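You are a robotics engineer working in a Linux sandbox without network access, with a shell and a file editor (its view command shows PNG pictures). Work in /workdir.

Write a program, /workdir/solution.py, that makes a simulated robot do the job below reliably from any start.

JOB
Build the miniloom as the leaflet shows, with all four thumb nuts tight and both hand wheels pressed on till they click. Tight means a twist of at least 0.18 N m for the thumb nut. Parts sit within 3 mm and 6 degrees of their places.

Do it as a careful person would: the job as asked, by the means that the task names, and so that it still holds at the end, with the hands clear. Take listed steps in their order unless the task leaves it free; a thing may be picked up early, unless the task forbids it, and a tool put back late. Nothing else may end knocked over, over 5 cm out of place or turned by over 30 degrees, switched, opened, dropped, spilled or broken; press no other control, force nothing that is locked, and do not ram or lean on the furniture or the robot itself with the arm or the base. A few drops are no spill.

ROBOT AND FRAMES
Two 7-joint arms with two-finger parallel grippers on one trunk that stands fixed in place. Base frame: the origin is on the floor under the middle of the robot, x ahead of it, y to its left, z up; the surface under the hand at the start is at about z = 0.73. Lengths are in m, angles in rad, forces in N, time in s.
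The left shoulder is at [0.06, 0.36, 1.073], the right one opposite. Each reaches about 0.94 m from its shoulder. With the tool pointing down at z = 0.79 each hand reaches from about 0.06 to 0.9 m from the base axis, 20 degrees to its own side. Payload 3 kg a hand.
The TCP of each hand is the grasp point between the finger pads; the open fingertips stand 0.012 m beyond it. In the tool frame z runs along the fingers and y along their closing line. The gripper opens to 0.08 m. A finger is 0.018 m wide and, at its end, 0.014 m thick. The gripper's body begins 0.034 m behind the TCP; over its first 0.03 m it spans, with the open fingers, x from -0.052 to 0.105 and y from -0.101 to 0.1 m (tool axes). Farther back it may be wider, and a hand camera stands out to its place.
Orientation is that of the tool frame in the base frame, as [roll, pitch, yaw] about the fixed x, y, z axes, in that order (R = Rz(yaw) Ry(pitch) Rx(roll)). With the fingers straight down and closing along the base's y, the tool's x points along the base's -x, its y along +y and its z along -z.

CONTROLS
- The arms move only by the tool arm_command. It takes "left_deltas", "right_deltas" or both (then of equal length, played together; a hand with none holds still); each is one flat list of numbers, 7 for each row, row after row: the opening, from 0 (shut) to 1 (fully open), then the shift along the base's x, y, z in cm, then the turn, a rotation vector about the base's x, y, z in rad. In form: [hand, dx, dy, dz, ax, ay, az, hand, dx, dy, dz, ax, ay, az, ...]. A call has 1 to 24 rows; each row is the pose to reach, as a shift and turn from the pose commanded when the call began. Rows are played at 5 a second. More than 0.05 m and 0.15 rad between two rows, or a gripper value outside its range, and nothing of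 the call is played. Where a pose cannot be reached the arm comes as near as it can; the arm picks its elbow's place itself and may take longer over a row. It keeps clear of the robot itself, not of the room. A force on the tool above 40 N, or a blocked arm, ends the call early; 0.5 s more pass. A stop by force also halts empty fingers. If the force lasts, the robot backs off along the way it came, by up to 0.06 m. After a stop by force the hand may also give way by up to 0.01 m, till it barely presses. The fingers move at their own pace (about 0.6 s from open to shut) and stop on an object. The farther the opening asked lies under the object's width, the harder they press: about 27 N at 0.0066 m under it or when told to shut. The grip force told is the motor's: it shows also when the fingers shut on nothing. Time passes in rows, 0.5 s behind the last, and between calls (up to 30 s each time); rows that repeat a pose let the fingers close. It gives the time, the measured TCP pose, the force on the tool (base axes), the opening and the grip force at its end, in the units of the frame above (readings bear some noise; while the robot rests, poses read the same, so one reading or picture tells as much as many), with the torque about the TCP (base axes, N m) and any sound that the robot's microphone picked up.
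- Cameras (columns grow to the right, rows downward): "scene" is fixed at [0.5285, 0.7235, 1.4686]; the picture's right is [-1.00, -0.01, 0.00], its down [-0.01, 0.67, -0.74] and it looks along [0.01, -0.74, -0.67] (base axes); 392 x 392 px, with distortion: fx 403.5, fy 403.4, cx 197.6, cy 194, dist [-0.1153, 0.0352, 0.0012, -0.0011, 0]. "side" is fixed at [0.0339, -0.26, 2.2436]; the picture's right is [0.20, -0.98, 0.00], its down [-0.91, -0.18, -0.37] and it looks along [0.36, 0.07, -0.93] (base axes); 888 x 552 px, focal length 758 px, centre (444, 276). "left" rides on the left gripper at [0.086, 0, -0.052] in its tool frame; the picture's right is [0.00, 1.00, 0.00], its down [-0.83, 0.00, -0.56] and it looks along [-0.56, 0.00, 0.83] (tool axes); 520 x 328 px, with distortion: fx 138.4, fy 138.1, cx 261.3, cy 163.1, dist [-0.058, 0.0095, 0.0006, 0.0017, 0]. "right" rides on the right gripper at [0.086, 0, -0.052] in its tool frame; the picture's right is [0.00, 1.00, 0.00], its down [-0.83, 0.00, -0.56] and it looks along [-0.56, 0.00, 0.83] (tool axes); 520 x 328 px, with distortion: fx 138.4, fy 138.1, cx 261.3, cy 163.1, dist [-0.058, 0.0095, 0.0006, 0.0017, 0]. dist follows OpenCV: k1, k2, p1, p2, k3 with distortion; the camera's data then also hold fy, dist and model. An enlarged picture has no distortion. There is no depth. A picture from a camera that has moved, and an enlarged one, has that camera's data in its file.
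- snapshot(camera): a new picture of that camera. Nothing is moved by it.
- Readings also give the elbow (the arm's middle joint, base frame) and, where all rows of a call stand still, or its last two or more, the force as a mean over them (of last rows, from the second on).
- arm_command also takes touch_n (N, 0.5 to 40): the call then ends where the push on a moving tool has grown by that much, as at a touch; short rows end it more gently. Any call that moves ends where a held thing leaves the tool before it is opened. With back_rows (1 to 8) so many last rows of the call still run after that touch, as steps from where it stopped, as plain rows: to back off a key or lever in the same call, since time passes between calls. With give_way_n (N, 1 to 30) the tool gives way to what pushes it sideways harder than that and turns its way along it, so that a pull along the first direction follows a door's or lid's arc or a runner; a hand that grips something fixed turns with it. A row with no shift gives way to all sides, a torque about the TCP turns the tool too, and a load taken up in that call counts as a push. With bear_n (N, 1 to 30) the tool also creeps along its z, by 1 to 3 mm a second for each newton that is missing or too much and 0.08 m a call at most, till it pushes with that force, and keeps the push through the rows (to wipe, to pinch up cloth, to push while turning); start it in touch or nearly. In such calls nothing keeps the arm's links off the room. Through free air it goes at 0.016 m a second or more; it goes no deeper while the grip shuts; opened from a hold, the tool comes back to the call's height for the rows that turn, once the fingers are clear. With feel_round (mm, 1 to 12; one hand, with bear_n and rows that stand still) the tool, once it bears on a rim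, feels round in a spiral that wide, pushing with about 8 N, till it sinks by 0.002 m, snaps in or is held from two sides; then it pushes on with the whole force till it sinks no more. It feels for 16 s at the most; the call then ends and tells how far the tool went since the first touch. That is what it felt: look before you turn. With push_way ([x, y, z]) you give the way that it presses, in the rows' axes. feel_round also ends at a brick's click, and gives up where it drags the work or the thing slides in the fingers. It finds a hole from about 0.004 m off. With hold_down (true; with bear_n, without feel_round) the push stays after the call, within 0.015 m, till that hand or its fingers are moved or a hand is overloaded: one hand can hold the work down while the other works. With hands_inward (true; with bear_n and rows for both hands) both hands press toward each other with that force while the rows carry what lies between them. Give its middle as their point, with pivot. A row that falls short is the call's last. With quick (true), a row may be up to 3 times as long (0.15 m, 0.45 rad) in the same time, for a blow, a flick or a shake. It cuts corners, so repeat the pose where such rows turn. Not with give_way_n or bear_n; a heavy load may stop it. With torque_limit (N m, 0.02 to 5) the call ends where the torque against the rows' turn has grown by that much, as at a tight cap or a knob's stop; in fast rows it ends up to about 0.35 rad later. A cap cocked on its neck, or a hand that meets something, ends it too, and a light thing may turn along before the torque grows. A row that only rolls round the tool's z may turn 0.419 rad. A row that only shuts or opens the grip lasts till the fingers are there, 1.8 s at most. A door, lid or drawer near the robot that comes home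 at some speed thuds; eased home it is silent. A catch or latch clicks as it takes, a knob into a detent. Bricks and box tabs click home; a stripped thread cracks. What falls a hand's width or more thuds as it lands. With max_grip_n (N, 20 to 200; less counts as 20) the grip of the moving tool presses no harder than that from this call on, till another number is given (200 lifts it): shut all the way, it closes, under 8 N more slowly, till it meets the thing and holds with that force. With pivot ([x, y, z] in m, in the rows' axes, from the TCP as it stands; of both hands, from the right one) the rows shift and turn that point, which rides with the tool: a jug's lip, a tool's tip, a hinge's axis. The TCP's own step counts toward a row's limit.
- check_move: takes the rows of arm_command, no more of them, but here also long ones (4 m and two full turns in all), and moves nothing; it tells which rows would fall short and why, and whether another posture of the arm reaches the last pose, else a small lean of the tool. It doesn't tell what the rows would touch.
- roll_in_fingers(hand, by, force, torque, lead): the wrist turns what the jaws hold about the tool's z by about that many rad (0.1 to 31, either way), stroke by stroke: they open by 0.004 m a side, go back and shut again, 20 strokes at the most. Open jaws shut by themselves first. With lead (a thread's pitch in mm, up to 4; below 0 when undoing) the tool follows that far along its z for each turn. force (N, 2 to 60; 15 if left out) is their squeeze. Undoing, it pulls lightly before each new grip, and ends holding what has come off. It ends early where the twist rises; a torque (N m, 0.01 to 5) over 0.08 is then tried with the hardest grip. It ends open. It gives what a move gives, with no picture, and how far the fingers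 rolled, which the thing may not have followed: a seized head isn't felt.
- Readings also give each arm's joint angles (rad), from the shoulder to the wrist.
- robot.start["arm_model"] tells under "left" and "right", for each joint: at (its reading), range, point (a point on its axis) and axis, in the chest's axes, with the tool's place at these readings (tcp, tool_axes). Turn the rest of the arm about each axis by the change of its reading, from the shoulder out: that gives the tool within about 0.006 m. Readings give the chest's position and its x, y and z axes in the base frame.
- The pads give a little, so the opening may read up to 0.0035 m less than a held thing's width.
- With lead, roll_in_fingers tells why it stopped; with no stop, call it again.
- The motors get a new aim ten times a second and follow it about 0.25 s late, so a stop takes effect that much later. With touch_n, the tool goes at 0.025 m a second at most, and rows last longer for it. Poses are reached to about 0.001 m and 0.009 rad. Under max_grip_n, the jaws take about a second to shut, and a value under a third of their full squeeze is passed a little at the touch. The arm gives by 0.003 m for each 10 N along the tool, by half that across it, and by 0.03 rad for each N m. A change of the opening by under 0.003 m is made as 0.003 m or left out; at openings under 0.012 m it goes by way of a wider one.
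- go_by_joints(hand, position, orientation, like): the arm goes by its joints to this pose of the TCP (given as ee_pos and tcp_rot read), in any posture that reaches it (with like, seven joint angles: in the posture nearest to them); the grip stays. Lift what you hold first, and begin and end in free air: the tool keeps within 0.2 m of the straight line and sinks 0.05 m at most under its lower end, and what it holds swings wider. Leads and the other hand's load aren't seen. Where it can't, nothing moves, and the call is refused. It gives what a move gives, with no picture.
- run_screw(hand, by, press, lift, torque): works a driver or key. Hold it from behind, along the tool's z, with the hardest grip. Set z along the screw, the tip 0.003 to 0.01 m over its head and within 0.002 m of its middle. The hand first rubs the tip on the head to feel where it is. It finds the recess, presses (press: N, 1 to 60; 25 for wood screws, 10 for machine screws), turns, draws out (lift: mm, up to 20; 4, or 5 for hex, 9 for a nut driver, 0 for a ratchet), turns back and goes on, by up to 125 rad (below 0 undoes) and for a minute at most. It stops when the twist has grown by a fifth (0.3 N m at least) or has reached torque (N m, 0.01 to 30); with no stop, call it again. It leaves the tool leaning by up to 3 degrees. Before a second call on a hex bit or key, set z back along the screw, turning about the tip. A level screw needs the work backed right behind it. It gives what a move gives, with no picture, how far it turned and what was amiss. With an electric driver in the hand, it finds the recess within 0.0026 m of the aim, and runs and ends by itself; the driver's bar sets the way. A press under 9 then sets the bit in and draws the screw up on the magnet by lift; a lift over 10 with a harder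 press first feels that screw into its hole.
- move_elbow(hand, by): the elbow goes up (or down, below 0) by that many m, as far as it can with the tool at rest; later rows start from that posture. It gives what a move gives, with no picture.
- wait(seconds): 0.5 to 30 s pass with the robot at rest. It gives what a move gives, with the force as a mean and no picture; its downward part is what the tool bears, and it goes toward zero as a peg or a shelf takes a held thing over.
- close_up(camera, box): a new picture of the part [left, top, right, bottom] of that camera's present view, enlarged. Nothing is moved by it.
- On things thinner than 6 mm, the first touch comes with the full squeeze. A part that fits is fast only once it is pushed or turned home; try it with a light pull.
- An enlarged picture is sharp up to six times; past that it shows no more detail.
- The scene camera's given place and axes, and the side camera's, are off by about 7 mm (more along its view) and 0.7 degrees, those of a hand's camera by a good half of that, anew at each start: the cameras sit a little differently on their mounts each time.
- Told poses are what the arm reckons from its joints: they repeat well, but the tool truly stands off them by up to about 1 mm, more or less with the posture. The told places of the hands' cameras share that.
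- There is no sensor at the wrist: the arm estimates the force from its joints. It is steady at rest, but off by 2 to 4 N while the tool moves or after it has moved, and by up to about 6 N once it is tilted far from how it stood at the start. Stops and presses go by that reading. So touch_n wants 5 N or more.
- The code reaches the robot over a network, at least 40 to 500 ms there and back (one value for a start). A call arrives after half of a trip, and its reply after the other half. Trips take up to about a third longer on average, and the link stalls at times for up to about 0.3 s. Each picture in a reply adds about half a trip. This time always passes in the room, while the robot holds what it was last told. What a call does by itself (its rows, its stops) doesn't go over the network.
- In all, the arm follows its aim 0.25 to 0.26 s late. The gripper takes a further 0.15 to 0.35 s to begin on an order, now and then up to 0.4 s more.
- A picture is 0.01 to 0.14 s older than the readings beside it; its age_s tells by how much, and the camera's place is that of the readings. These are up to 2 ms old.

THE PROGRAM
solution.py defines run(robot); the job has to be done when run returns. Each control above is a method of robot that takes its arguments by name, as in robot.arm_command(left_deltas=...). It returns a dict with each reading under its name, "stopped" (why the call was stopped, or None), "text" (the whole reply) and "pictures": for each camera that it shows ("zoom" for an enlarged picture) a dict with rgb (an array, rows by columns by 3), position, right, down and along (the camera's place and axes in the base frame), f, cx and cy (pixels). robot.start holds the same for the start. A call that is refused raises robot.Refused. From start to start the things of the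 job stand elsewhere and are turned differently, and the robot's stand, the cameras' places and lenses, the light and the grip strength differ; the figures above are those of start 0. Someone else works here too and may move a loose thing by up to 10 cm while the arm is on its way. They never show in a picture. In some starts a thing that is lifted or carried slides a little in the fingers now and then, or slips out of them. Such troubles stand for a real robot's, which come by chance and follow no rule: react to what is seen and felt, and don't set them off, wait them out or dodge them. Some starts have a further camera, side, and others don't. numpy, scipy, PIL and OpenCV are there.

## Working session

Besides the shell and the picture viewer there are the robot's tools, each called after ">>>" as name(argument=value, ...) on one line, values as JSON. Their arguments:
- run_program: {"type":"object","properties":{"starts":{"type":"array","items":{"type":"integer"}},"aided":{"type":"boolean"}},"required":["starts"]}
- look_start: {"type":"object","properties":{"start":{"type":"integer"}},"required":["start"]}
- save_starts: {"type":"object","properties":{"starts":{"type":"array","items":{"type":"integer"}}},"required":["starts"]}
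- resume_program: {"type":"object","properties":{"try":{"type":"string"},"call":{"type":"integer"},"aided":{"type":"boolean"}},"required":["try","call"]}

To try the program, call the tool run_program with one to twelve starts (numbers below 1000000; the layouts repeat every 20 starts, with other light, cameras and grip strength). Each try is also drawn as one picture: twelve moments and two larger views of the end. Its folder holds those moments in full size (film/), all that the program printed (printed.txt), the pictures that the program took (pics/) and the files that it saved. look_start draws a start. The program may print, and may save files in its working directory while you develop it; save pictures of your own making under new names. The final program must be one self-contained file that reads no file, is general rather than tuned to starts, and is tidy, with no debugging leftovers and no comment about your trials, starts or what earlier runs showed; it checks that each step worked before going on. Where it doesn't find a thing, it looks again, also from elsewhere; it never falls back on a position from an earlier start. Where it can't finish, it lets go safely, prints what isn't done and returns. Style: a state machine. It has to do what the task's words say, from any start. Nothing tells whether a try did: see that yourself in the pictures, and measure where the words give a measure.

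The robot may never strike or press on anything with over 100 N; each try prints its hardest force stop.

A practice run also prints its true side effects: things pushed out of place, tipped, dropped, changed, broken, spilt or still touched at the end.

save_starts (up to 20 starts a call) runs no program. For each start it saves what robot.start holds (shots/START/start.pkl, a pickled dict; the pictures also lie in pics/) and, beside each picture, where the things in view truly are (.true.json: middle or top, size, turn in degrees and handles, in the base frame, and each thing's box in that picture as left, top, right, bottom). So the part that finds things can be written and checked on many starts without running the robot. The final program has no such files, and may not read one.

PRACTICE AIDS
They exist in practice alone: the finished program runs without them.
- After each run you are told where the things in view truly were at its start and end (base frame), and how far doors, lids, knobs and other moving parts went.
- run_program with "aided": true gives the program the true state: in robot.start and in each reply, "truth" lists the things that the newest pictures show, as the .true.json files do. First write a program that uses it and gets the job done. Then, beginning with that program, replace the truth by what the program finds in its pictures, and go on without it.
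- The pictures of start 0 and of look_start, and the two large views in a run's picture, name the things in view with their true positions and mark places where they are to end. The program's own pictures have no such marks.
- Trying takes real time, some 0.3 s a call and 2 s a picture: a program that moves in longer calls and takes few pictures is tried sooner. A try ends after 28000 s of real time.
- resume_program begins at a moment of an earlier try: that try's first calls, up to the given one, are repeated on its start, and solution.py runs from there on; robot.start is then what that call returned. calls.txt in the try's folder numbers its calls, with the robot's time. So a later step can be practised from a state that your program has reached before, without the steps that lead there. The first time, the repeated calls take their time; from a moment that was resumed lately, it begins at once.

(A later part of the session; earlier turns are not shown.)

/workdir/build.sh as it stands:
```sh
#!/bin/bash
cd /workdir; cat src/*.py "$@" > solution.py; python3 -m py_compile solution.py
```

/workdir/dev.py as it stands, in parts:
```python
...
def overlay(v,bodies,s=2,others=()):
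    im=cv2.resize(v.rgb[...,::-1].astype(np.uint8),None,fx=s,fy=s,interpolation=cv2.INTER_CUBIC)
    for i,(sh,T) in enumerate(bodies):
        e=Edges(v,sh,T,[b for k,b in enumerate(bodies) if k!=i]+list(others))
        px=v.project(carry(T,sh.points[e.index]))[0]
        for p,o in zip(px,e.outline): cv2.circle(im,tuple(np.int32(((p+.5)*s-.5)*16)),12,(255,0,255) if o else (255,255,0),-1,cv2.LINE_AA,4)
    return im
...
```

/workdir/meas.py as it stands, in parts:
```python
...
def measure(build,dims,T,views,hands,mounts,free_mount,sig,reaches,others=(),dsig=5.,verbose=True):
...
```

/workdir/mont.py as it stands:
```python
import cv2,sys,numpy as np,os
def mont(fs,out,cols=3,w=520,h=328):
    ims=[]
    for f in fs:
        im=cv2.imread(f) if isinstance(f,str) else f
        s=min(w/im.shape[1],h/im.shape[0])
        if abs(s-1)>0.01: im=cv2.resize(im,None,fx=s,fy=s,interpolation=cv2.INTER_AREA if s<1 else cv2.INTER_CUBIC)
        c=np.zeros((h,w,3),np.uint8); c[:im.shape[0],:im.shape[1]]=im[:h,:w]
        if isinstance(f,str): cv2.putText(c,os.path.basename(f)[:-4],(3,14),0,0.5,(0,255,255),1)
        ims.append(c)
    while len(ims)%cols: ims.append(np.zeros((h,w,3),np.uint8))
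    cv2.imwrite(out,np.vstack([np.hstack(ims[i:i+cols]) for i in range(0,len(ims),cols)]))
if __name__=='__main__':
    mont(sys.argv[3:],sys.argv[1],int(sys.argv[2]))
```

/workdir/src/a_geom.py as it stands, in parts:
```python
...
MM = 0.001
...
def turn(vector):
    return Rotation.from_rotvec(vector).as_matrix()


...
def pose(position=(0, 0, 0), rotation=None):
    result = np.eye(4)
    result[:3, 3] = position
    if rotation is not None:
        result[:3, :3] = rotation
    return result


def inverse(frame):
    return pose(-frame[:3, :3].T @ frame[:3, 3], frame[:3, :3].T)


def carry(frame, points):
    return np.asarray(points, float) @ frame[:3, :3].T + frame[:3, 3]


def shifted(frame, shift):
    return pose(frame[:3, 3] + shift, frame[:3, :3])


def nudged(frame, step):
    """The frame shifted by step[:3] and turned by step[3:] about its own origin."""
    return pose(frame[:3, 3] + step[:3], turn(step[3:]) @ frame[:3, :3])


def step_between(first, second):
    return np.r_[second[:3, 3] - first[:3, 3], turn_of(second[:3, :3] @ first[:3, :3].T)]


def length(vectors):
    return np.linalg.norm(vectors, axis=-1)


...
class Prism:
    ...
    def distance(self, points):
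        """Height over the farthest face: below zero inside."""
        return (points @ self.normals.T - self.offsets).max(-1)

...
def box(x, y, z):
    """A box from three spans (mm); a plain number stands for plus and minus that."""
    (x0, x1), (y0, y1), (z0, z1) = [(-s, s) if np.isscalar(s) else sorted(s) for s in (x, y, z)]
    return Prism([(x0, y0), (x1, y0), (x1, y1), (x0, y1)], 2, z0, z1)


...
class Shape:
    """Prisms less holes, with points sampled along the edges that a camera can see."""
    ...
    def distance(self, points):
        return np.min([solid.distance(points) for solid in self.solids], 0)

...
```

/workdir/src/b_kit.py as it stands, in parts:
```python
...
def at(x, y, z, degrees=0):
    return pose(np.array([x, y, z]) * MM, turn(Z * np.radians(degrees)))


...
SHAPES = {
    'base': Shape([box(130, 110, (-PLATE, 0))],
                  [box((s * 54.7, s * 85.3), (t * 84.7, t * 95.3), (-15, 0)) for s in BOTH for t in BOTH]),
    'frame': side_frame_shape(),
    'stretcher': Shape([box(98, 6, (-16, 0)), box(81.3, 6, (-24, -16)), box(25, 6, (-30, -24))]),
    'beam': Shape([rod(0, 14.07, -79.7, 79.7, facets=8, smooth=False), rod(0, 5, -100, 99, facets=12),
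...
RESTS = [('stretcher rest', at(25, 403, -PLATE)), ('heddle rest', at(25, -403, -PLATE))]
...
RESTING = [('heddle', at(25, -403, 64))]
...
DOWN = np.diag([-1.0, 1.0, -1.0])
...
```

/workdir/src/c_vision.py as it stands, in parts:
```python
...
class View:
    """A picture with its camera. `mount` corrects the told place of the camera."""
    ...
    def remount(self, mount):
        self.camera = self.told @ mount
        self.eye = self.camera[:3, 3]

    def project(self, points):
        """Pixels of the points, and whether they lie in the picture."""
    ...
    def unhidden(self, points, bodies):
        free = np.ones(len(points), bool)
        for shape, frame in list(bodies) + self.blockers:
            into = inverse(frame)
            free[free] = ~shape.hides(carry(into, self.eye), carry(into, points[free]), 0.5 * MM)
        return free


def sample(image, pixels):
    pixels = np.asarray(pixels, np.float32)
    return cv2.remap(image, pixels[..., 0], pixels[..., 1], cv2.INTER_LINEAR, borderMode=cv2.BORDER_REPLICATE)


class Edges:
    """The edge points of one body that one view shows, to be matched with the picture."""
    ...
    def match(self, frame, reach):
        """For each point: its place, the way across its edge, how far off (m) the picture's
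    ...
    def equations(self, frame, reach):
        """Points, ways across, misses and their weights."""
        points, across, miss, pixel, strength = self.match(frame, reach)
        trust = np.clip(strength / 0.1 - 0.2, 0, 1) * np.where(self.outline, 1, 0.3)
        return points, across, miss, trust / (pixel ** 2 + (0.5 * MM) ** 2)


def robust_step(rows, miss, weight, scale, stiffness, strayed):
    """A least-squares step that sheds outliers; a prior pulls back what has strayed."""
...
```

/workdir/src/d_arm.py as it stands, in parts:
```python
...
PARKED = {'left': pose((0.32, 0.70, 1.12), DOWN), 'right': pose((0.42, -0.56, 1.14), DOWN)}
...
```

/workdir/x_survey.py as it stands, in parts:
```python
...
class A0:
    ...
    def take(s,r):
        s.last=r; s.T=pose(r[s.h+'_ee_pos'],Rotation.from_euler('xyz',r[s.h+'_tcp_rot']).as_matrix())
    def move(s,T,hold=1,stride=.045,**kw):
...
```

View /workdir/pics/m1.png

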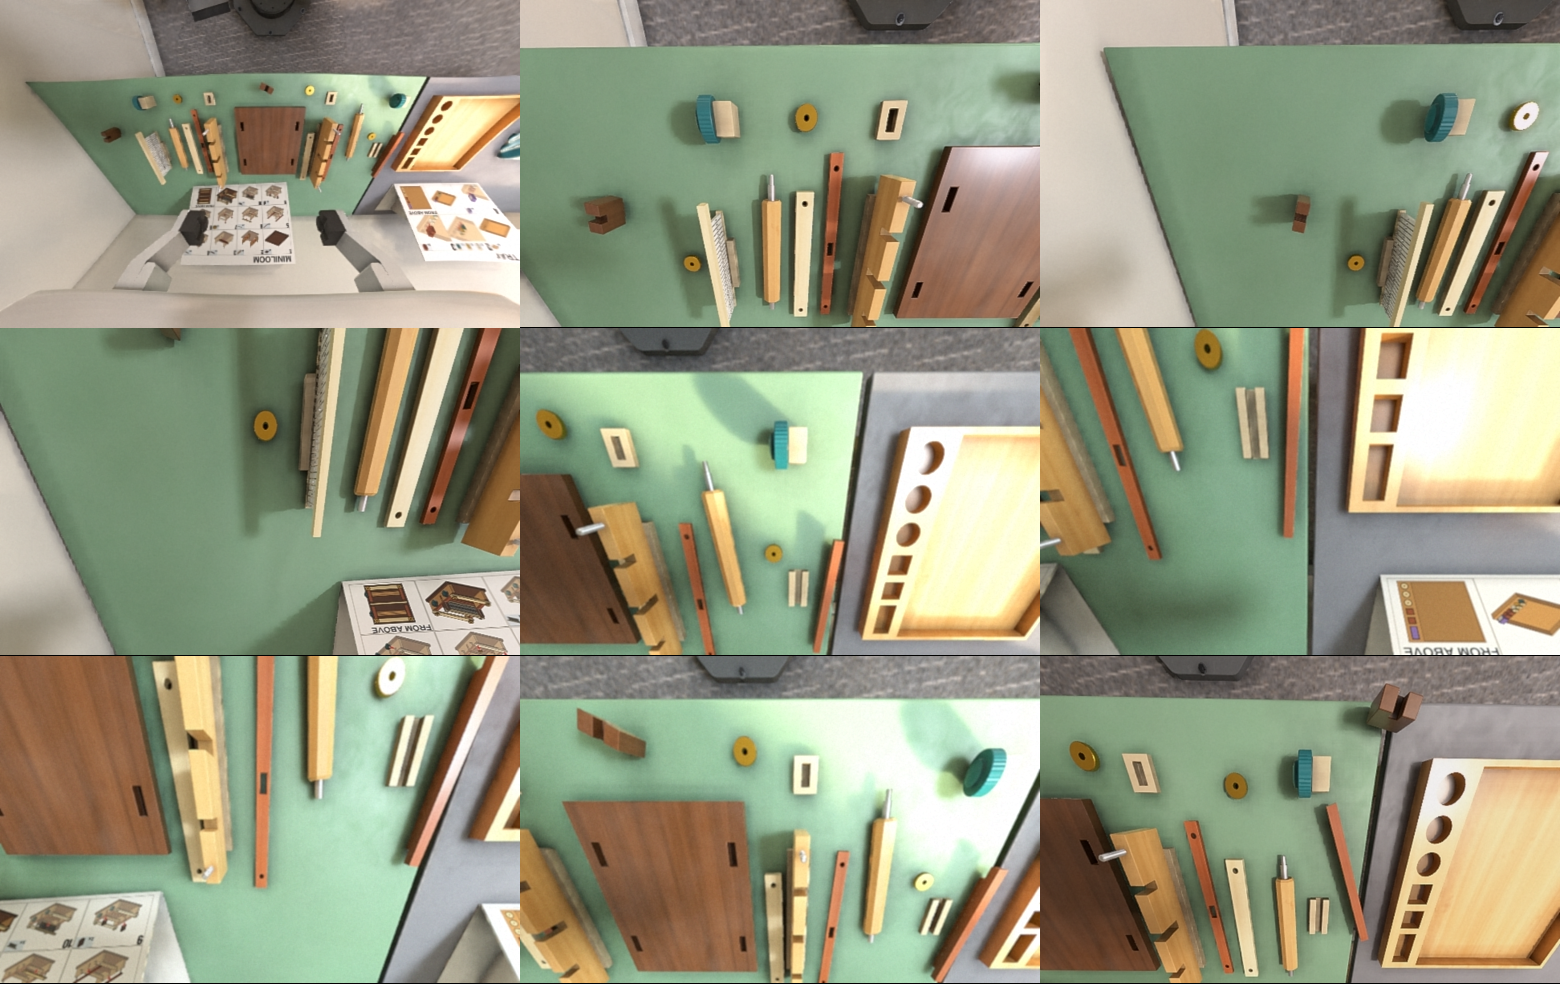

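```bash
cd /workdir; sed '/^def run/,$d' x_survey.py > x_a0.py; cat > x_t.py <<'E'
def run(robot):
    L,R=A0(robot,'left'),A0(robot,'right')
    C=np.array([.405,.065,.75])
    L.move(PARKED['left']); T=pose(C+[0,0,.1],DOWN); print(R.move(shifted(T,Z*.1)),R.move(T,2))
    def err(): return np.round(step_between(R.aim,R.T)*1e3,1)
    for i in range(2): R.take(robot.wait(seconds=.5)); print('w',err())
    for d in ([.0005,0,0,0,0,0],[-.0005,0,0,0,0,0],[0,.0005,0,0,0,0],[0,-.001,0,0,0,0],[0,0,0,0,0,.005],[0,0,0,0,0,-.005],[0,0,0,0,0,-.005],[0,0,0,0,0,-.005],[0,0,-.03,0,0,0]):
        print(np.array(d)*1e3,R.move(nudged(R.aim,np.array(d)),1,.005))
    def chk(a,Ts):
        rows=[]
        for p in Ts:
            d=step_between(a.aim,p); rows+=[1,*(d[:3]*100),*d[3:]]
        r=robot.check_move(**{a.h+'_deltas':[float(x) for x in rows]}); print({k:v for k,v in r.items() if k not in('truth','pictures')})
    Q=turn(X*.52)@turn(Z*1.57)@DOWN
    chk(R,[pose((.25,.435,.9),Q),pose((.25,.435,.767),Q)])
    chk(R,[pose((.5,0,.9),Q),pose((.95,0,.767),Q)])
    chk(L,[pose((.26,.314,.9),DOWN),pose((.26,.314,.744),DOWN)])
    chk(L,[pose((.763,.005,.9),DOWN),pose((.763,.005,.85),DOWN),pose((.773,.005,.85),DOWN),pose((.783,.005,.85),DOWN)])
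    R.g=0; R.move(pose(C+[0,0,.02],DOWN),3); print(R.last['right_force'])
    R.move(pose(C+[0,0,.005],DOWN),1,.002,touch_n=6); print(R.last['text'][:200]); print(R.T[:3,3]-C,R.last['right_force'],R.last.keys())
    R.take(robot.wait(seconds=.5)); print(R.T[:3,3]-C,R.last['right_force'])
    for i in range(3): R.move(shifted(R.aim,-Z*.002),2); print(R.T[:3,3]-C,R.last['right_force'])
    R.move(pose(C+[0,0,.04],DOWN)); R.move(pose(C+[-.15,-.04,.04],DOWN)); R.move(pose(C+[-.15,-.04,.0],DOWN)); print(R.T[:3,3]-C)
    R.move(pose(C+[-.125,-.04,.0],DOWN),1,.002,touch_n=28); print(R.T[:3,3]-C,R.last['right_force'])
E
sed -i 's/-.15,-.04/-.145,-.07/g; s/-.125,-.04/-.125,-.07/' x_t.py; ./build.sh x_a0.py x_t.py
```

```text
(no output)
```

>>> run_program(starts=[3], aided=true)

```text
start 3: the program ran to its end; ended at 35 s after 28 calls; force stops 1, the hardest at 40 N; side effects: sl plinth is still touched; picture: runs/008_start3/film.png
truly, at the start (base frame, m): side frame middle [0.43, 0.245, 0.79], turned -90.0 degrees; keeper strip middle [0.423, 0.294, 0.735], turned -88.0 degrees; cross rail middle [0.42, 0.349, 0.736], turned 2.0 degrees; loom beam middle [0.524, 0.418, 0.743], turned -87.0 degrees; heddle block middle [0.229, 0.077, 0.76], turned -54.0 degrees; side frame middle [0.43, -0.115, 0.79], turned -90.0 degrees; keeper strip middle [0.389, -0.168, 0.735], turned -91.0 degrees; cross rail middle [0.383, -0.217, 0.736], turned -7.0 degrees; loom beam middle [0.524, -0.287, 0.743], turned -90.0 degrees; heddle block middle [0.245, -0.237, 0.76], turned -139.0 degrees; stretcher middle [0.43, 0.468, 0.747], turned 0.0 degrees; small heddle middle [0.43, -0.338, 0.773], turned 0.0 degrees; thumb nut middle [0.226, 0.2, 0.736],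 turned 171.0 degrees; thumb nut middle [0.26, 0.314, 0.736], turned 122.0 degrees; hand wheel middle [0.25, 0.44, 0.761], turned 90.0 degrees; thumb nut middle [0.326, -0.284, 0.736], turned 105.0 degrees
truly, at the end (base frame, m): side frame middle [0.43, 0.245, 0.79], turned -90.0 degrees; keeper strip middle [0.423, 0.294, 0.735], turned -88.0 degrees; cross rail middle [0.42, 0.349, 0.736], turned 2.0 degrees; loom beam middle [0.524, 0.418, 0.743], turned -87.0 degrees; heddle block middle [0.239, 0.07, 0.76], turned -53.0 degrees; side frame middle [0.43, -0.115, 0.79], turned -90.0 degrees; keeper strip middle [0.389, -0.168, 0.735], turned -91.0 degrees; cross rail middle [0.383, -0.217, 0.736], turned -7.0 degrees; loom beam middle [0.524, -0.287, 0.743], turned -90.0 degrees; heddle block middle [0.245, -0.237, 0.76], turned -139.0 degrees; stretcher middle [0.43, 0.468, 0.747], turned 0.0 degrees; small heddle middle [0.43, -0.338, 0.773], turned 0.0 degrees; thumb nut middle [0.226, 0.2, 0.736], turned 171.0 degrees; thumb nut middle [0.26, 0.314, 0.736], turned 122.0 degrees; hand wheel middle [0.25, 0.44, 0.761], turned 90.0 degrees; thumb nut middle [0.326, -0.284, 0.736], turned 105.0 degrees
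ches the last pose from here; it does with the tool turned by [0.192, 0.157, 0.087] rad about the base axes)"}
{'stopped': None, 'text': 'right hand would fall short: row 2 (row 2: the arm is stretched; short by 0.139 m and 0.0 rad; no clear posture reaches the last pose from here)', 'right hand would fall short': 'row 2 (row 2: the arm is stretched; short by 0.139 m and 0.0 rad; no clear posture reaches the last pose from here)'}
{'stopped': None, 'text': 'left hand would fall short: row 1, 2 (row 1: joint 2, 4 at its end (1 is at the shoulder); short by 0.138 m and 0.0 rad; no clear posture reaches the last pose from here; it does with the tool turned by [-0.192, 0.192, 0.0] rad about the base axes)', 'left hand would fall short': 'row 1, 2 (row 1: joint 2, 4 at its end (1 is at the shoulder); short by 0.138 m and 0.0 rad; no clear posture reaches the last pose from here; it does with the tool turned by [-0.192, 0.192, 0.0] rad about the base axes)'}
{'stopped': None, 'text': 'every row is in reach', 'every row is in reach': ''}
[0.2, 1.4, 0.0]
STOP right stopped in row 7 (right hand): the force on the tool changed by as much as was asked; the commanded pose now lies on the row's line, as far along as the tool got [ 0.0005      0.          0.0074     -0.00159106  0.00200127 -0.00159106]
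time_s: 23.7
left_ee_pos: [0.3196, 0.7001, 1.1201]
left_tcp_rot: [3.142, 0.0, 3.14]
left_force: [0.7, -0.6, 0.1]
left_wrist_torque: [0.22, 0.03, -0.12]
left_grip_width: 0.08
left_gripper_force: 0.1
le
[0.0005 0.     0.0124] [0.4, -1.2, -0.1] dict_keys(['stopped', 'text', 'time_s', 'left_ee_pos', 'left_tcp_rot', 'left_force', 'left_wrist_torque', 'left_grip_width', 'left_gripper_force', 'left_joint angles', 'left_elbow', 'right_ee_pos', 'right_tcp_rot', 'right_force', 'right_wrist_torque', 'right_grip_width', 'right_gripper_force', 'right_joint angles', 'right_elbow', "right joints allow a turn about the tool's z of", 'chest position', 'chest axes', 'stopped in row 7 (right hand)', 'truth', 'pictures'])
[0.0006 0.0001 0.0123] [0.4, -1.1, -0.1]
[0.0008 0.0003 0.0123] [0.7, -2.3, 5.0]
[0.0008 0.0003 0.0123] [1.3, -4.0, 9.7]
[0.0008 0.0003 0.0123] [0.2, -5.6, 14.6]
STOP right stopped in row 2 (right hand): the force on the tool passed its limit at 40 N (the readings are from after the stop); the commanded pose is now the measured one [-0.0005      0.0004      0.0063      0.00358906 -0.00200645 -0.00358906]
[-0.1455 -0.0696  0.0063]
[-0.1261 -0.0697  0.0006] [-5.9, -2.5, 3.9]
```

```bash
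cd /workdir; head -c 4200 $(ls -d runs/* | tail -1)/printed.txt
```

```text
[-0.5  0.1 -0.2 -0.4  0.  -1.6] [-0.3 -0.4 -0.4 -0.4  0.  -1.6]
w [-0.3 -0.5 -0.3 -0.4  0.  -1.6]
w [-0.3 -0.5 -0.3 -0.4  0.  -1.6]
[0.5 0.  0.  0.  0.  0. ] [ 0.6 -0.4 -0.5 -0.4  0.  -1.6]
[-0.5  0.   0.   0.   0.   0. ] [-0.4  0.8 -0.2 -0.4  0.  -1.6]
[0.  0.5 0.  0.  0.  0. ] [-0.4  0.2 -0.2 -0.4  0.  -1.6]
[ 0. -1.  0.  0.  0.  0.] [-0.1  0.1 -0.3 -0.4  0.  -1.6]
[0. 0. 0. 0. 0. 5.] [-0.1  0.1 -0.2  0.6  0.   1.6]
[ 0.  0.  0.  0.  0. -5.] [-0.2  0.2 -0.3 -0.6  0.  -1.6]
[ 0.  0.  0.  0.  0. -5.] [-0.2  0.2 -0.3 -0.6  0.   3.4]
[ 0.  0.  0.  0.  0. -5.] [-0.2  0.2 -0.3 -0.6  0.  -0.6]
[  0.   0. -30.   0.   0.   0.] [ 0.1 -0.1  0.1 -0.6  0.  -0.6]
{'stopped': None, 'text': "right hand would fall short: row 2 (row 2: the arm would meet the robot's body; short by 0.025 m and 0.0 rad; no clear posture reaches the last pose from here; it does with the tool turned by [0.192, 0.157, 0.087] rad about the base axes)", 'right hand would fall short': "row 2 (row 2: the arm would meet the robot's body; short by 0.025 m and 0.0 rad; no clear posture reaches the last pose from here; it does with the tool turned by [0.192, 0.157, 0.087] rad about the base axes)"}
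{'stopped': None, 'text': 'right hand would fall short: row 2 (row 2: the arm is stretched; short by 0.139 m and 0.0 rad; no clear posture reaches the last pose from here)', 'right hand would fall short': 'row 2 (row 2: the arm is stretched; short by 0.139 m and 0.0 rad; no clear posture reaches the last pose from here)'}
{'stopped': None, 'text': 'left hand would fall short: row 1, 2 (row 1: joint 2, 4 at its end (1 is at the shoulder); short by 0.138 m and 0.0 rad; no clear posture reaches the last pose from here; it does with the tool turned by [-0.192, 0.192, 0.0] rad about the base axes)', 'left hand would fall short': 'row 1, 2 (row 1: joint 2, 4 at its end (1 is at the shoulder); short by 0.138 m and 0.0 rad; no clear posture reaches the last pose from here; it does with the tool turned by [-0.192, 0.192, 0.0] rad about the base axes)'}
{'stopped': None, 'text': 'every row is in reach', 'every row is in reach': ''}
[0.2, 1.4, 0.0]
STOP right stopped in row 7 (right hand): the force on the tool changed by as much as was asked; the commanded pose now lies on the row's line, as far along as the tool got [ 0.0005      0.          0.0074     -0.00159106  0.00200127 -0.00159106]
time_s: 23.7
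left_ee_pos: [0.3196, 0.7001, 1.1201]
left_tcp_rot: [3.142, 0.0, 3.14]
left_force: [0.7, -0.6, 0.1]
left_wrist_torque: [0.22, 0.03, -0.12]
left_grip_width: 0.08
left_gripper_force: 0.1
le
[0.0005 0.     0.0124] [0.4, -1.2, -0.1] dict_keys(['stopped', 'text', 'time_s', 'left_ee_pos', 'left_tcp_rot', 'left_force', 'left_wrist_torque', 'left_grip_width', 'left_gripper_force', 'left_joint angles', 'left_elbow', 'right_ee_pos', 'right_tcp_rot', 'right_force', 'right_wrist_torque', 'right_grip_width', 'right_gripper_force', 'right_joint angles', 'right_elbow', "right joints allow a turn about the tool's z of", 'chest position', 'chest axes', 'stopped in row 7 (right hand)', 'truth', 'pictures'])
[0.0006 0.0001 0.0123] [0.4, -1.1, -0.1]
[0.0008 0.0003 0.0123] [0.7, -2.3, 5.0]
[0.0008 0.0003 0.0123] [1.3, -4.0, 9.7]
[0.0008 0.0003 0.0123] [0.2, -5.6, 14.6]
STOP right stopped in row 2 (right hand): the force on the tool passed its limit at 40 N (the readings are from after the stop); the commanded pose is now the measured one [-0.0005      0.0004      0.0063      0.00358906 -0.00200645 -0.00358906]
[-0.1455 -0.0696  0.0063]
[-0.1261 -0.0697  0.0006] [-5.9, -2.5, 3.9]
```

```bash
cd /workdir
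cat >> src/c_vision.py <<'E'


class Fit:
    """The outcome of fitting shapes to pictures. `quality` is the share of their outline
    that the pictures confirm, `weakest` that share for the worst confirmed direction."""

    def __init__(self, frame, matches):
        self.frame, self.quality, self.weakest, self.count = frame, 0.0, 0.0, 0
        if not matches:
            return
        _, across, miss, pixel, strength = (np.concatenate(column) for column in zip(*matches))
        self.count = len(miss)
        if self.count < 10:
            return
        good = np.clip(strength / 0.06 - 0.5, 0, 1) * np.exp(-(miss / (0.6 * MM + 0.6 * pixel)) ** 4)
        self.quality = good.mean()
        bearing = (across @ frame[:3, :3]) ** 2
        self.weakest = ((good @ bearing + 0.3) / (bearing.sum(0) + 0.6)).min()


def fit(members, frame, views, others, freedom, reaches, axes=np.eye(3), expected=None):
    """Fits rigidly joined (shape, place) members to the views, starting at `frame`.
    `freedom` is the spread allowed (3 x mm, 3 x degrees, along `axes`) about `expected`;
    `reaches` are the search widths (mm), round by round."""
    expected = frame if expected is None else expected
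    stiffness = 1 / np.r_[np.array(freedom[:3]) * MM, np.radians(freedom[3:])] ** 2
    both = np.kron(np.eye(2), axes)

    def gather():
        placed = [(shape, frame @ place) for shape, place in members]
        found = [(Edges(view, *placed[i], placed[:i] + placed[i + 1:] + list(others)), members[i][1])
                 for view in views for i in range(len(members))]
        return [(edges, place) for edges, place in found if len(edges.index)]

    seen, seen_at = gather(), frame
    for reach in reaches:
        if not seen:
            break
        points, across, miss, weight = (np.concatenate(column) for column in zip(
            *[edges.equations(frame @ place, reach * MM) for edges, place in seen]))
        rows = np.hstack([across, np.cross(points - frame[:3, 3], across)]) @ both
        step = robust_step(rows, miss, 0.3 * weight, max(0.4 * reach, 0.5) * MM, stiffness,
                           step_between(expected, frame) @ both)
        frame = nudged(frame, both @ step)
        if length(step_between(seen_at, frame) * (1, 1, 1, 0.05, 0.05, 0.05)) > 3 * MM:
            seen, seen_at = gather(), frame
    return Fit(frame, [[column[edges.outline] for column in edges.match(frame @ place, 2 * MM)]
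                       for edges, place in seen])


def fit_mount(views, plate):
    """Finds how a hand's camera truly sits, and the plate, from views with the wrist turned."""
    mount, expected = np.eye(4), plate
    stiffness = 1 / np.array([0.02, 0.02, 1e-5, 1e-5, 1e-5, 0.1] + [0.004] * 3 + [0.007] * 3) ** 2
    for reach in (12, 10, 8, 6, 4, 3, 2, 2, 1.5):
        rows, misses, weights = [], [], []
        for view in views:
            points, across, miss, weight = Edges(view, SHAPES['base'], plate, ()).equations(plate, reach * MM)
            told = view.told[:3, :3]
            rows.append(np.hstack([across, np.cross(points - plate[:3, 3], across),
                                   -across @ told, -np.cross(points - view.eye, across) @ told]))
            misses.append(miss)
            weights.append(weight)
        step = robust_step(np.vstack(rows), np.concatenate(misses), 0.1 * np.concatenate(weights),
                           0.5 * reach * MM, stiffness,
                           np.r_[step_between(expected, plate), step_between(np.eye(4), mount)])
        plate, mount = nudged(plate, step[:6]), nudged(mount, step[6:])
        for view in views:
            view.remount(mount)
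    return mount, plate


def tints(view):
    """Two logarithmic colour ratios and the brightness, each against the green table top."""
    logs = np.log(cv2.GaussianBlur(view.rgb, (0, 0), 0.8) + 6)
    tint = np.dstack([logs[..., 0] - logs[..., 1], logs[..., 1] - logs[..., 2], logs[..., :2].max(-1)])
    green = (tint[..., 0] < -0.08) & (tint[..., 1] > 0.12)
    table = np.median(tint[green], 0) if green.mean() > 0.02 else np.array([-0.25, 0.3, 4.9])
    return (tint - table).astype(np.float32)
E
cat > t_col.py <<'E'
from dev import *
import pickle
KN={'side frame':'frame','keeper strip':'keeper','cross rail':'rail','loom beam':'beam','heddle block':'block','stretcher':'stretcher','small heddle':'heddle','thumb nut':'nut','hand wheel':'wheel'}
def true_pose(t):
    k=KN[t['name']]; yaw=t['yaw']+{'frame':90,'keeper':90,'beam':-90,'block':90,'wheel':180}.get(k,0)
    R=turn(Z*np.radians(yaw)); c=SHAPES[k].corners; mid=(c.min(0)+c.max(0))/2
    return k,pose(np.array(t['centre'])-R@mid,R)
def load(f):
    d=pickle.load(open(f,'rb')); M={}
    for h in('right','left'):
        M[h],P=fit_mount([View(p) for hh,p,T in d['cal'] if hh==h],pose(d['C']+[.004,-.003,0]))
        d[h]=np.round(step_between(pose(d['C']),P)*1e3,1),np.round(step_between(np.eye(4),M[h])*1e3,1)
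    d['views']=[View(p,M[h]) for h,p,T in d['survey']]; d['calviews']=[View(p,M[h]) for h,p,T in d['cal']]
    d['parts']=[true_pose(t) for t in {(t['name'],tuple(t['centre'])):t for t in d['truth']}.values() if t['name'] in KN]
    return d
if __name__=='__main__':
  from collections import defaultdict
  S=defaultdict(list)
  for f in sorted(glob.glob('runs/*/survey.pkl')):
    d=load(f); print(f,*d['right'],*d['left'],len(d['parts']),{t['name'] for t in d['truth']}-set(KN))
    B=[(SHAPES[k],T) for k,T in d['parts']]; out=[]
    for i,(k,T) in enumerate(d['parts']+[('base',pose(d['C']))]+[(k,pose(d['C'])@T) for k,T in RESTS]):
        oth=B[:i]+B[i+1:]
        F=fit([(SHAPES[k],np.eye(4))],T,d['views'],oth,(5,5,.1,.01,.01,3),(4,3,2,1.5))
        out.append(f"{k[:7]}:{F.quality:.2f}/{F.weakest:.2f}"+(str(np.round(step_between(T,F.frame)[:2]*1e3,1)) if 'rest' in k or k=='wheel' else ''))
        sh=SHAPES[k]; lo,hi=sh.corners.min(0),sh.corners.max(0); P=lo+np.random.rand(600,3)*(hi-lo); P=carry(T,P[sh.distance(P)<-.003][:40])
        for v in d['views']:
            px,ok=v.project(P); ok&=v.unhidden(P,oth)
            if ok.sum()>10: S[k].append(np.median(sample(tints(v),px[ok][None])[0],0))
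    if '18' in f or '7/' in f: print(' '.join(out))
  for k,v in S.items(): print(k,len(v),np.round(np.percentile(v,[5,25,50,75,95],axis=0).T,2).tolist())
E
python3 t_col.py
```

```text
runs/007_start11/survey.pkl [-1.1 -0.  -0.  -0.  -0.  -1.3] [-1.3  0.2 -1.1  0.7  1.   3.4] [-0.4 -0.6 -0.  -0.   0.  -4.7] [-2.2 -0.5 -2.6 -4.2  4.5  1.5] 16 set()
runs/007_start18/survey.pkl [-0.6  0.  -0.  -0.  -0.   6.3] [-0.4 -1.   2.1  4.8 -1.5  1.7] [ 0.1  0.9 -0.   0.  -0.  -1.7] [ 3.  -0.2 -0.3 -1.5 -2.3 -4.2] 16 set()
frame:0.78/0.76 keeper:0.83/0.76 rail:0.69/0.61 beam:0.71/0.57 block:0.84/0.79 frame:0.68/0.61 keeper:0.72/0.69 rail:0.69/0.68 beam:0.69/0.51 block:0.92/0.87 stretch:0.69/0.67 heddle:0.63/0.62 nut:0.73/0.65 nut:0.68/0.68 wheel:0.67/0.62[-0.7  1.4] nut:0.69/0.65 base:0.74/0.66 stretch:0.76/0.66[-0.9  1.1] heddle :0.50/0.43[-0.3  0.9] frame r:0.76/0.75[-1.5  1.1] block r:0.30/0.22[-0.9  1.1] wheel r:0.61/0.09[-1.6  1. ] frame r:0.79/0.54[-0.1  0.6] block r:0.23/0.18[0.9 1. ] wheel r:0.19/0.07[-0.6 -0.1]
runs/007_start3/survey.pkl [ 0.8  0.4 -0.   0.   0.   3. ] [ 0.5  3.4 -7.8 -6.6 -0.  -1.6] [-0.1  0.9 -0.   0.  -0.   2.3] [-3.8 -1.9  5.1  1.8 -1.2 -3.6] 16 set()
runs/007_start7/survey.pkl [-0.4  0.5 -0.  -0.   0.   3.4] [ 6.9 -1.8  3.7  0.8  5.9  0.1] [ 0.1 -0.2  0.   0.   0.  -1.7] [-0.5  4.2 -5.9 -4.2  3.4 -2.2] 16 set()
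frame:0.75/0.71 keeper:0.80/0.73 rail:0.61/0.57 beam:0.58/0.42 block:0.76/0.72 frame:0.74/0.65 keeper:0.89/0.87 rail:0.73/0.70 beam:0.74/0.56 block:0.80/0.80 stretch:0.77/0.71 heddle:0.66/0.64 nut:0.73/0.68 nut:0.69/0.58 wheel:0.66/0.61[-0.6 -0. ] nut:0.66/0.65 base:0.76/0.64 stretch:0.76/0.74[-0.3 -0.8] heddle :0.64/0.63[-0.1  2.1] frame r:0.80/0.79[-0.9 -0.2] block r:0.33/0.31[-0.1 -1.2] wheel r:0.60/0.09[-0.7 -0.2] frame r:0.77/0.69[-0.7  0.4] block r:0.31/0.29[0.1 1.2] wheel r:0.17/0.06[-0.2  0.1]
frame 51 [[0.34, 0.42, 0.47, 0.51, 0.54], [0.18, 0.23, 0.34, 0.37, 0.41], [-0.15, -0.05, 0.17, 0.32, 0.46]]
keeper 39 [[0.64, 0.72, 0.75, 0.77, 0.78], [0.14, 0.19, 0.22, 0.26, 0.3], [-0.24, -0.18, -0.05, 0.12, 0.21]]
rail 44 [[0.18, 0.24, 0.27, 0.29, 0.34], [-0.15, -0.02, 0.0, 0.02, 0.11], [0.1, 0.33, 0.44, 0.48, 0.54]]
beam 42 [[0.32, 0.41, 0.43, 0.47, 0.49], [0.14, 0.2, 0.23, 0.25, 0.33], [0.12, 0.21, 0.3, 0.42, 0.49]]
block 20 [[0.34, 0.45, 0.49, 0.54, 0.59], [0.05, 0.11, 0.14, 0.2, 0.24], [-0.65, -0.58, -0.43, -0.37, -0.2]]
stretcher 16 [[0.47, 0.63, 0.67, 0.71, 0.75], [-0.04, 0.12, 0.15, 0.19, 0.3], [-0.45, -0.26, 0.07, 0.21, 0.24]]
heddle 20 [[0.26, 0.27, 0.28, 0.29, 0.3], [-0.03, -0.01, 0.0, 0.03, 0.05], [-0.11, 0.03, 0.27, 0.44, 0.48]]
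nut 35 [[0.18, 0.27, 0.45, 0.49, 0.51], [-0.19, 0.34, 0.89, 0.91, 0.96], [-0.23, -0.05, 0.05, 0.27, 0.49]]
wheel 8 [[-0.6, -0.51, -0.49, -0.47, -0.34], [-0.23, -0.2, -0.15, -0.09, -0.04], [-0.94, -0.87, -0.47, -0.16, -0.06]]
base 28 [[0.35, 0.5, 0.56, 0.57, 0.58], [-0.16, -0.01, 0.1, 0.15, 0.18], [-0.58, -0.31, -0.13, 0.01, 0.21]]
stretcher rest 16 [[0.25, 0.28, 0.3, 0.32, 0.34], [-0.02, -0.01, -0.0, 0.02, 0.15], [-0.59, -0.02, 0.09, 0.31, 0.38]]
heddle rest 20 [[0.29, 0.31, 0.32, 0.33, 0.35], [-0.01, -0.0, 0.02, 0.04, 0.05], [-0.34, -0.28, -0.22, 0.13, 0.22]]
frame rest 27 [[0.31, 0.34, 0.37, 0.39, 0.41], [0.03, 0.06, 0.12, 0.13, 0.17], [-0.74, -0.7, -0.6, -0.21, 0.05]]
block rest 20 [[0.21, 0.27, 0.29, 0.3, 0.31], [-0.04, -0.02, -0.0, 0.01, 0.02], [-0.05, 0.03, 0.12, 0.17, 0.22]]
wheel rest 16 [[-0.0, 0.06, 0.24, 0.28, 0.29], [-0.06, -0.03, -0.01, 0.01, 0.03], [-0.28, -0.08, 0.06, 0.21, 0.3]]
```

```bash
cd /workdir; python3 - <<'E'
from t_col import *
from meas import measure
d=load('runs/007_start18/survey.pkl'); C=pose(d['C'])
B=[(SHAPES[k],C@T) for k,T in RESTS+RESTING]+[(SHAPES[k],T) for k,T in d['parts'] if k=='stretcher']
ims=[]
for vi,p in ((3,(-155,-360,0)),(4,(-155,-360,0)),(3,(-163,-177,-10)),(6,(-155,385,0)),(6,(-163,177,-10)),(8,(40,440,0))):
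    v=d['views'][vi]; im=overlay(v,B,4); u=np.int32(v.project(carry(C,np.array(p)*MM))[0]*4)
    im=cv2.copyMakeBorder(im,200,200,200,200,0); ims.append(im[u[1]:u[1]+400,u[0]:u[0]+400])
mont(ims,'pics/m1.png',3,400,400)
E
```

```text
(no output)
```

View /workdir/pics/m1.png

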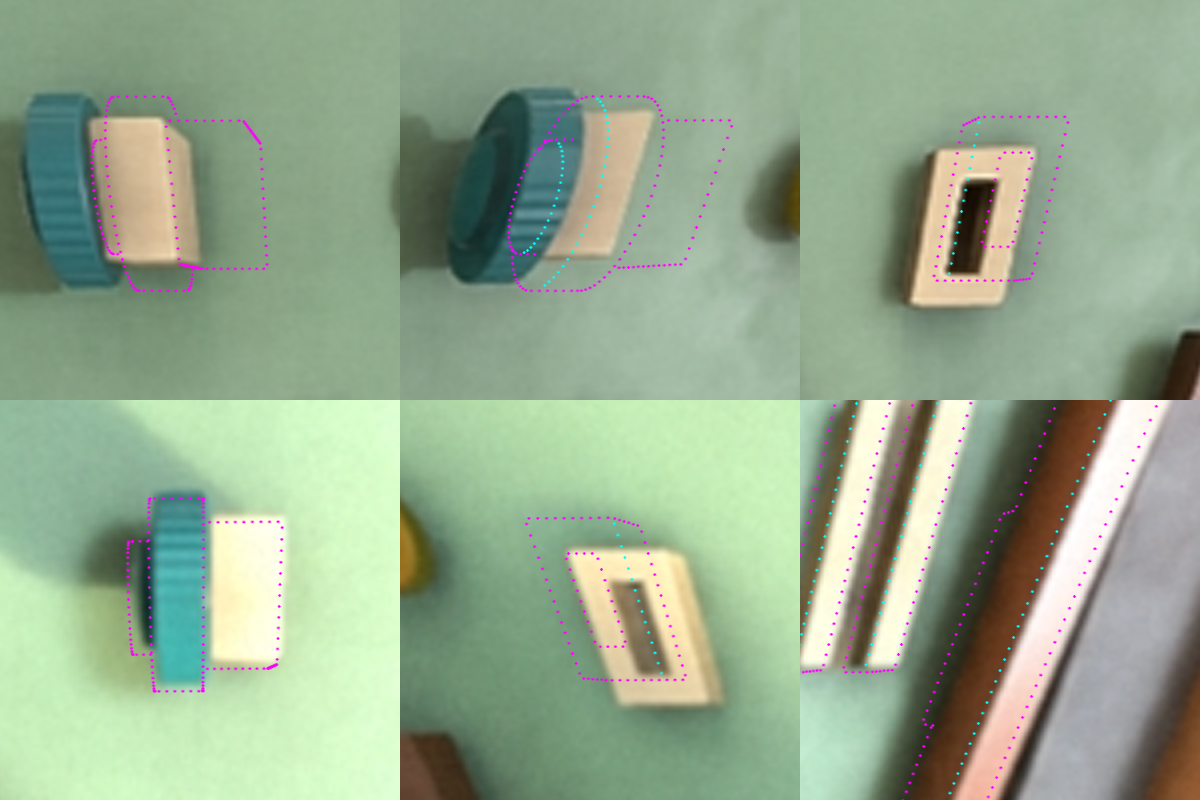

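```bash
cd /workdir; python3 - <<'E'
from t_col import *
from meas import measure
def stre(L=98,t=6,d=16,l=81.5,b=30,lt=4): return Shape([box(L,t,(-d,0)),box(l,lt,(-b,-d))])
for s in (18,7,11):
    d=load(f'runs/007_start{s}/survey.pkl'); C=pose(d['C']); o=[]
    for k,T in (('block rest',at(-155,184,-20)),('block rest',at(-155,-184,-20)),('wheel rest',at(-155,-371,-20)),('wheel',at(-155,-389,11,-90))):
        F=fit([(SHAPES[k],np.eye(4))],C@T,d['views'],[],(5,5,.1,.01,.01,.1),(6,4,3,2,1.5)); o.append((k,np.round((F.frame[:2,3]-C[:2,3])*1e3,1).tolist(),round(F.quality,2)))
    print(o)
    T=[T for k,T in d['parts'] if k=='stretcher'][0]; vs=d['views'][6:]; M={'left':inverse(vs[0].told)@vs[0].camera,'right':np.eye(4)}
    measure(stre,dict(L=98,t=6,d=16,l=81.5,b=30,lt=4),T,vs,['left']*4,M,0,[.002,.002,.0001,1e-6,1e-6,.02],[4,3,2,2,2],dsig=2)
M=pickle.load(open('mounts0.pkl','rb'))
a=cv2.imread('runs/005_start0/pics/018_zoom.png')[60:200,40:200]; b=cv2.imread('runs/005_start0/pics/027_zoom.png')[110:215,380:500]
d=pickle.load(open('runs/007_start11/survey.pkl','rb'))
mont([a,b,d['survey'][9][1]['rgb'][130:320,330:520,::-1]],'pics/m1.png',3,400,350)
E
```

```text
[('block rest', [-156.4, 185.8], np.float64(0.59)), ('block rest', [-156.2, -185.0], np.float64(0.66)), ('wheel rest', [-156.3, -375.3], np.float64(0.62)), ('wheel', [-155.9, -392.1], np.float64(0.58))]
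med 0.539 pose [698.44 413.85 760.02] [ 0.  0. -0.] {'L': 97.43, 't': 6.38, 'd': 15.06, 'l': 81.6, 'b': 29.19, 'lt': 2.71}
[('block rest', [-155.6, 184.9], np.float64(0.77)), ('block rest', [-155.7, -184.3], np.float64(0.83)), ('wheel rest', [-155.6, -375.0], np.float64(0.78)), ('wheel', [-155.5, -391.7], np.float64(0.55))]
med 0.354 pose [472.47 393.36 760.01] [ 0.    0.   -0.26] {'L': 97.85, 't': 6.02, 'd': 15.08, 'l': 81.47, 'b': 29.48, 'lt': 3.24}
[('block rest', [-155.9, 184.4], np.float64(0.73)), ('block rest', [-156.4, -184.6], np.float64(0.71)), ('wheel rest', [-155.8, -374.9], np.float64(0.72)), ('wheel', [-155.7, -391.6], np.float64(0.55))]
med 0.56 pose [619.4  359.02 760.  ] [ 0.   -0.   -0.32] {'L': 97.87, 't': 5.91, 'd': 15.89, 'l': 81.74, 'b': 29.63, 'lt': 3.49}
```

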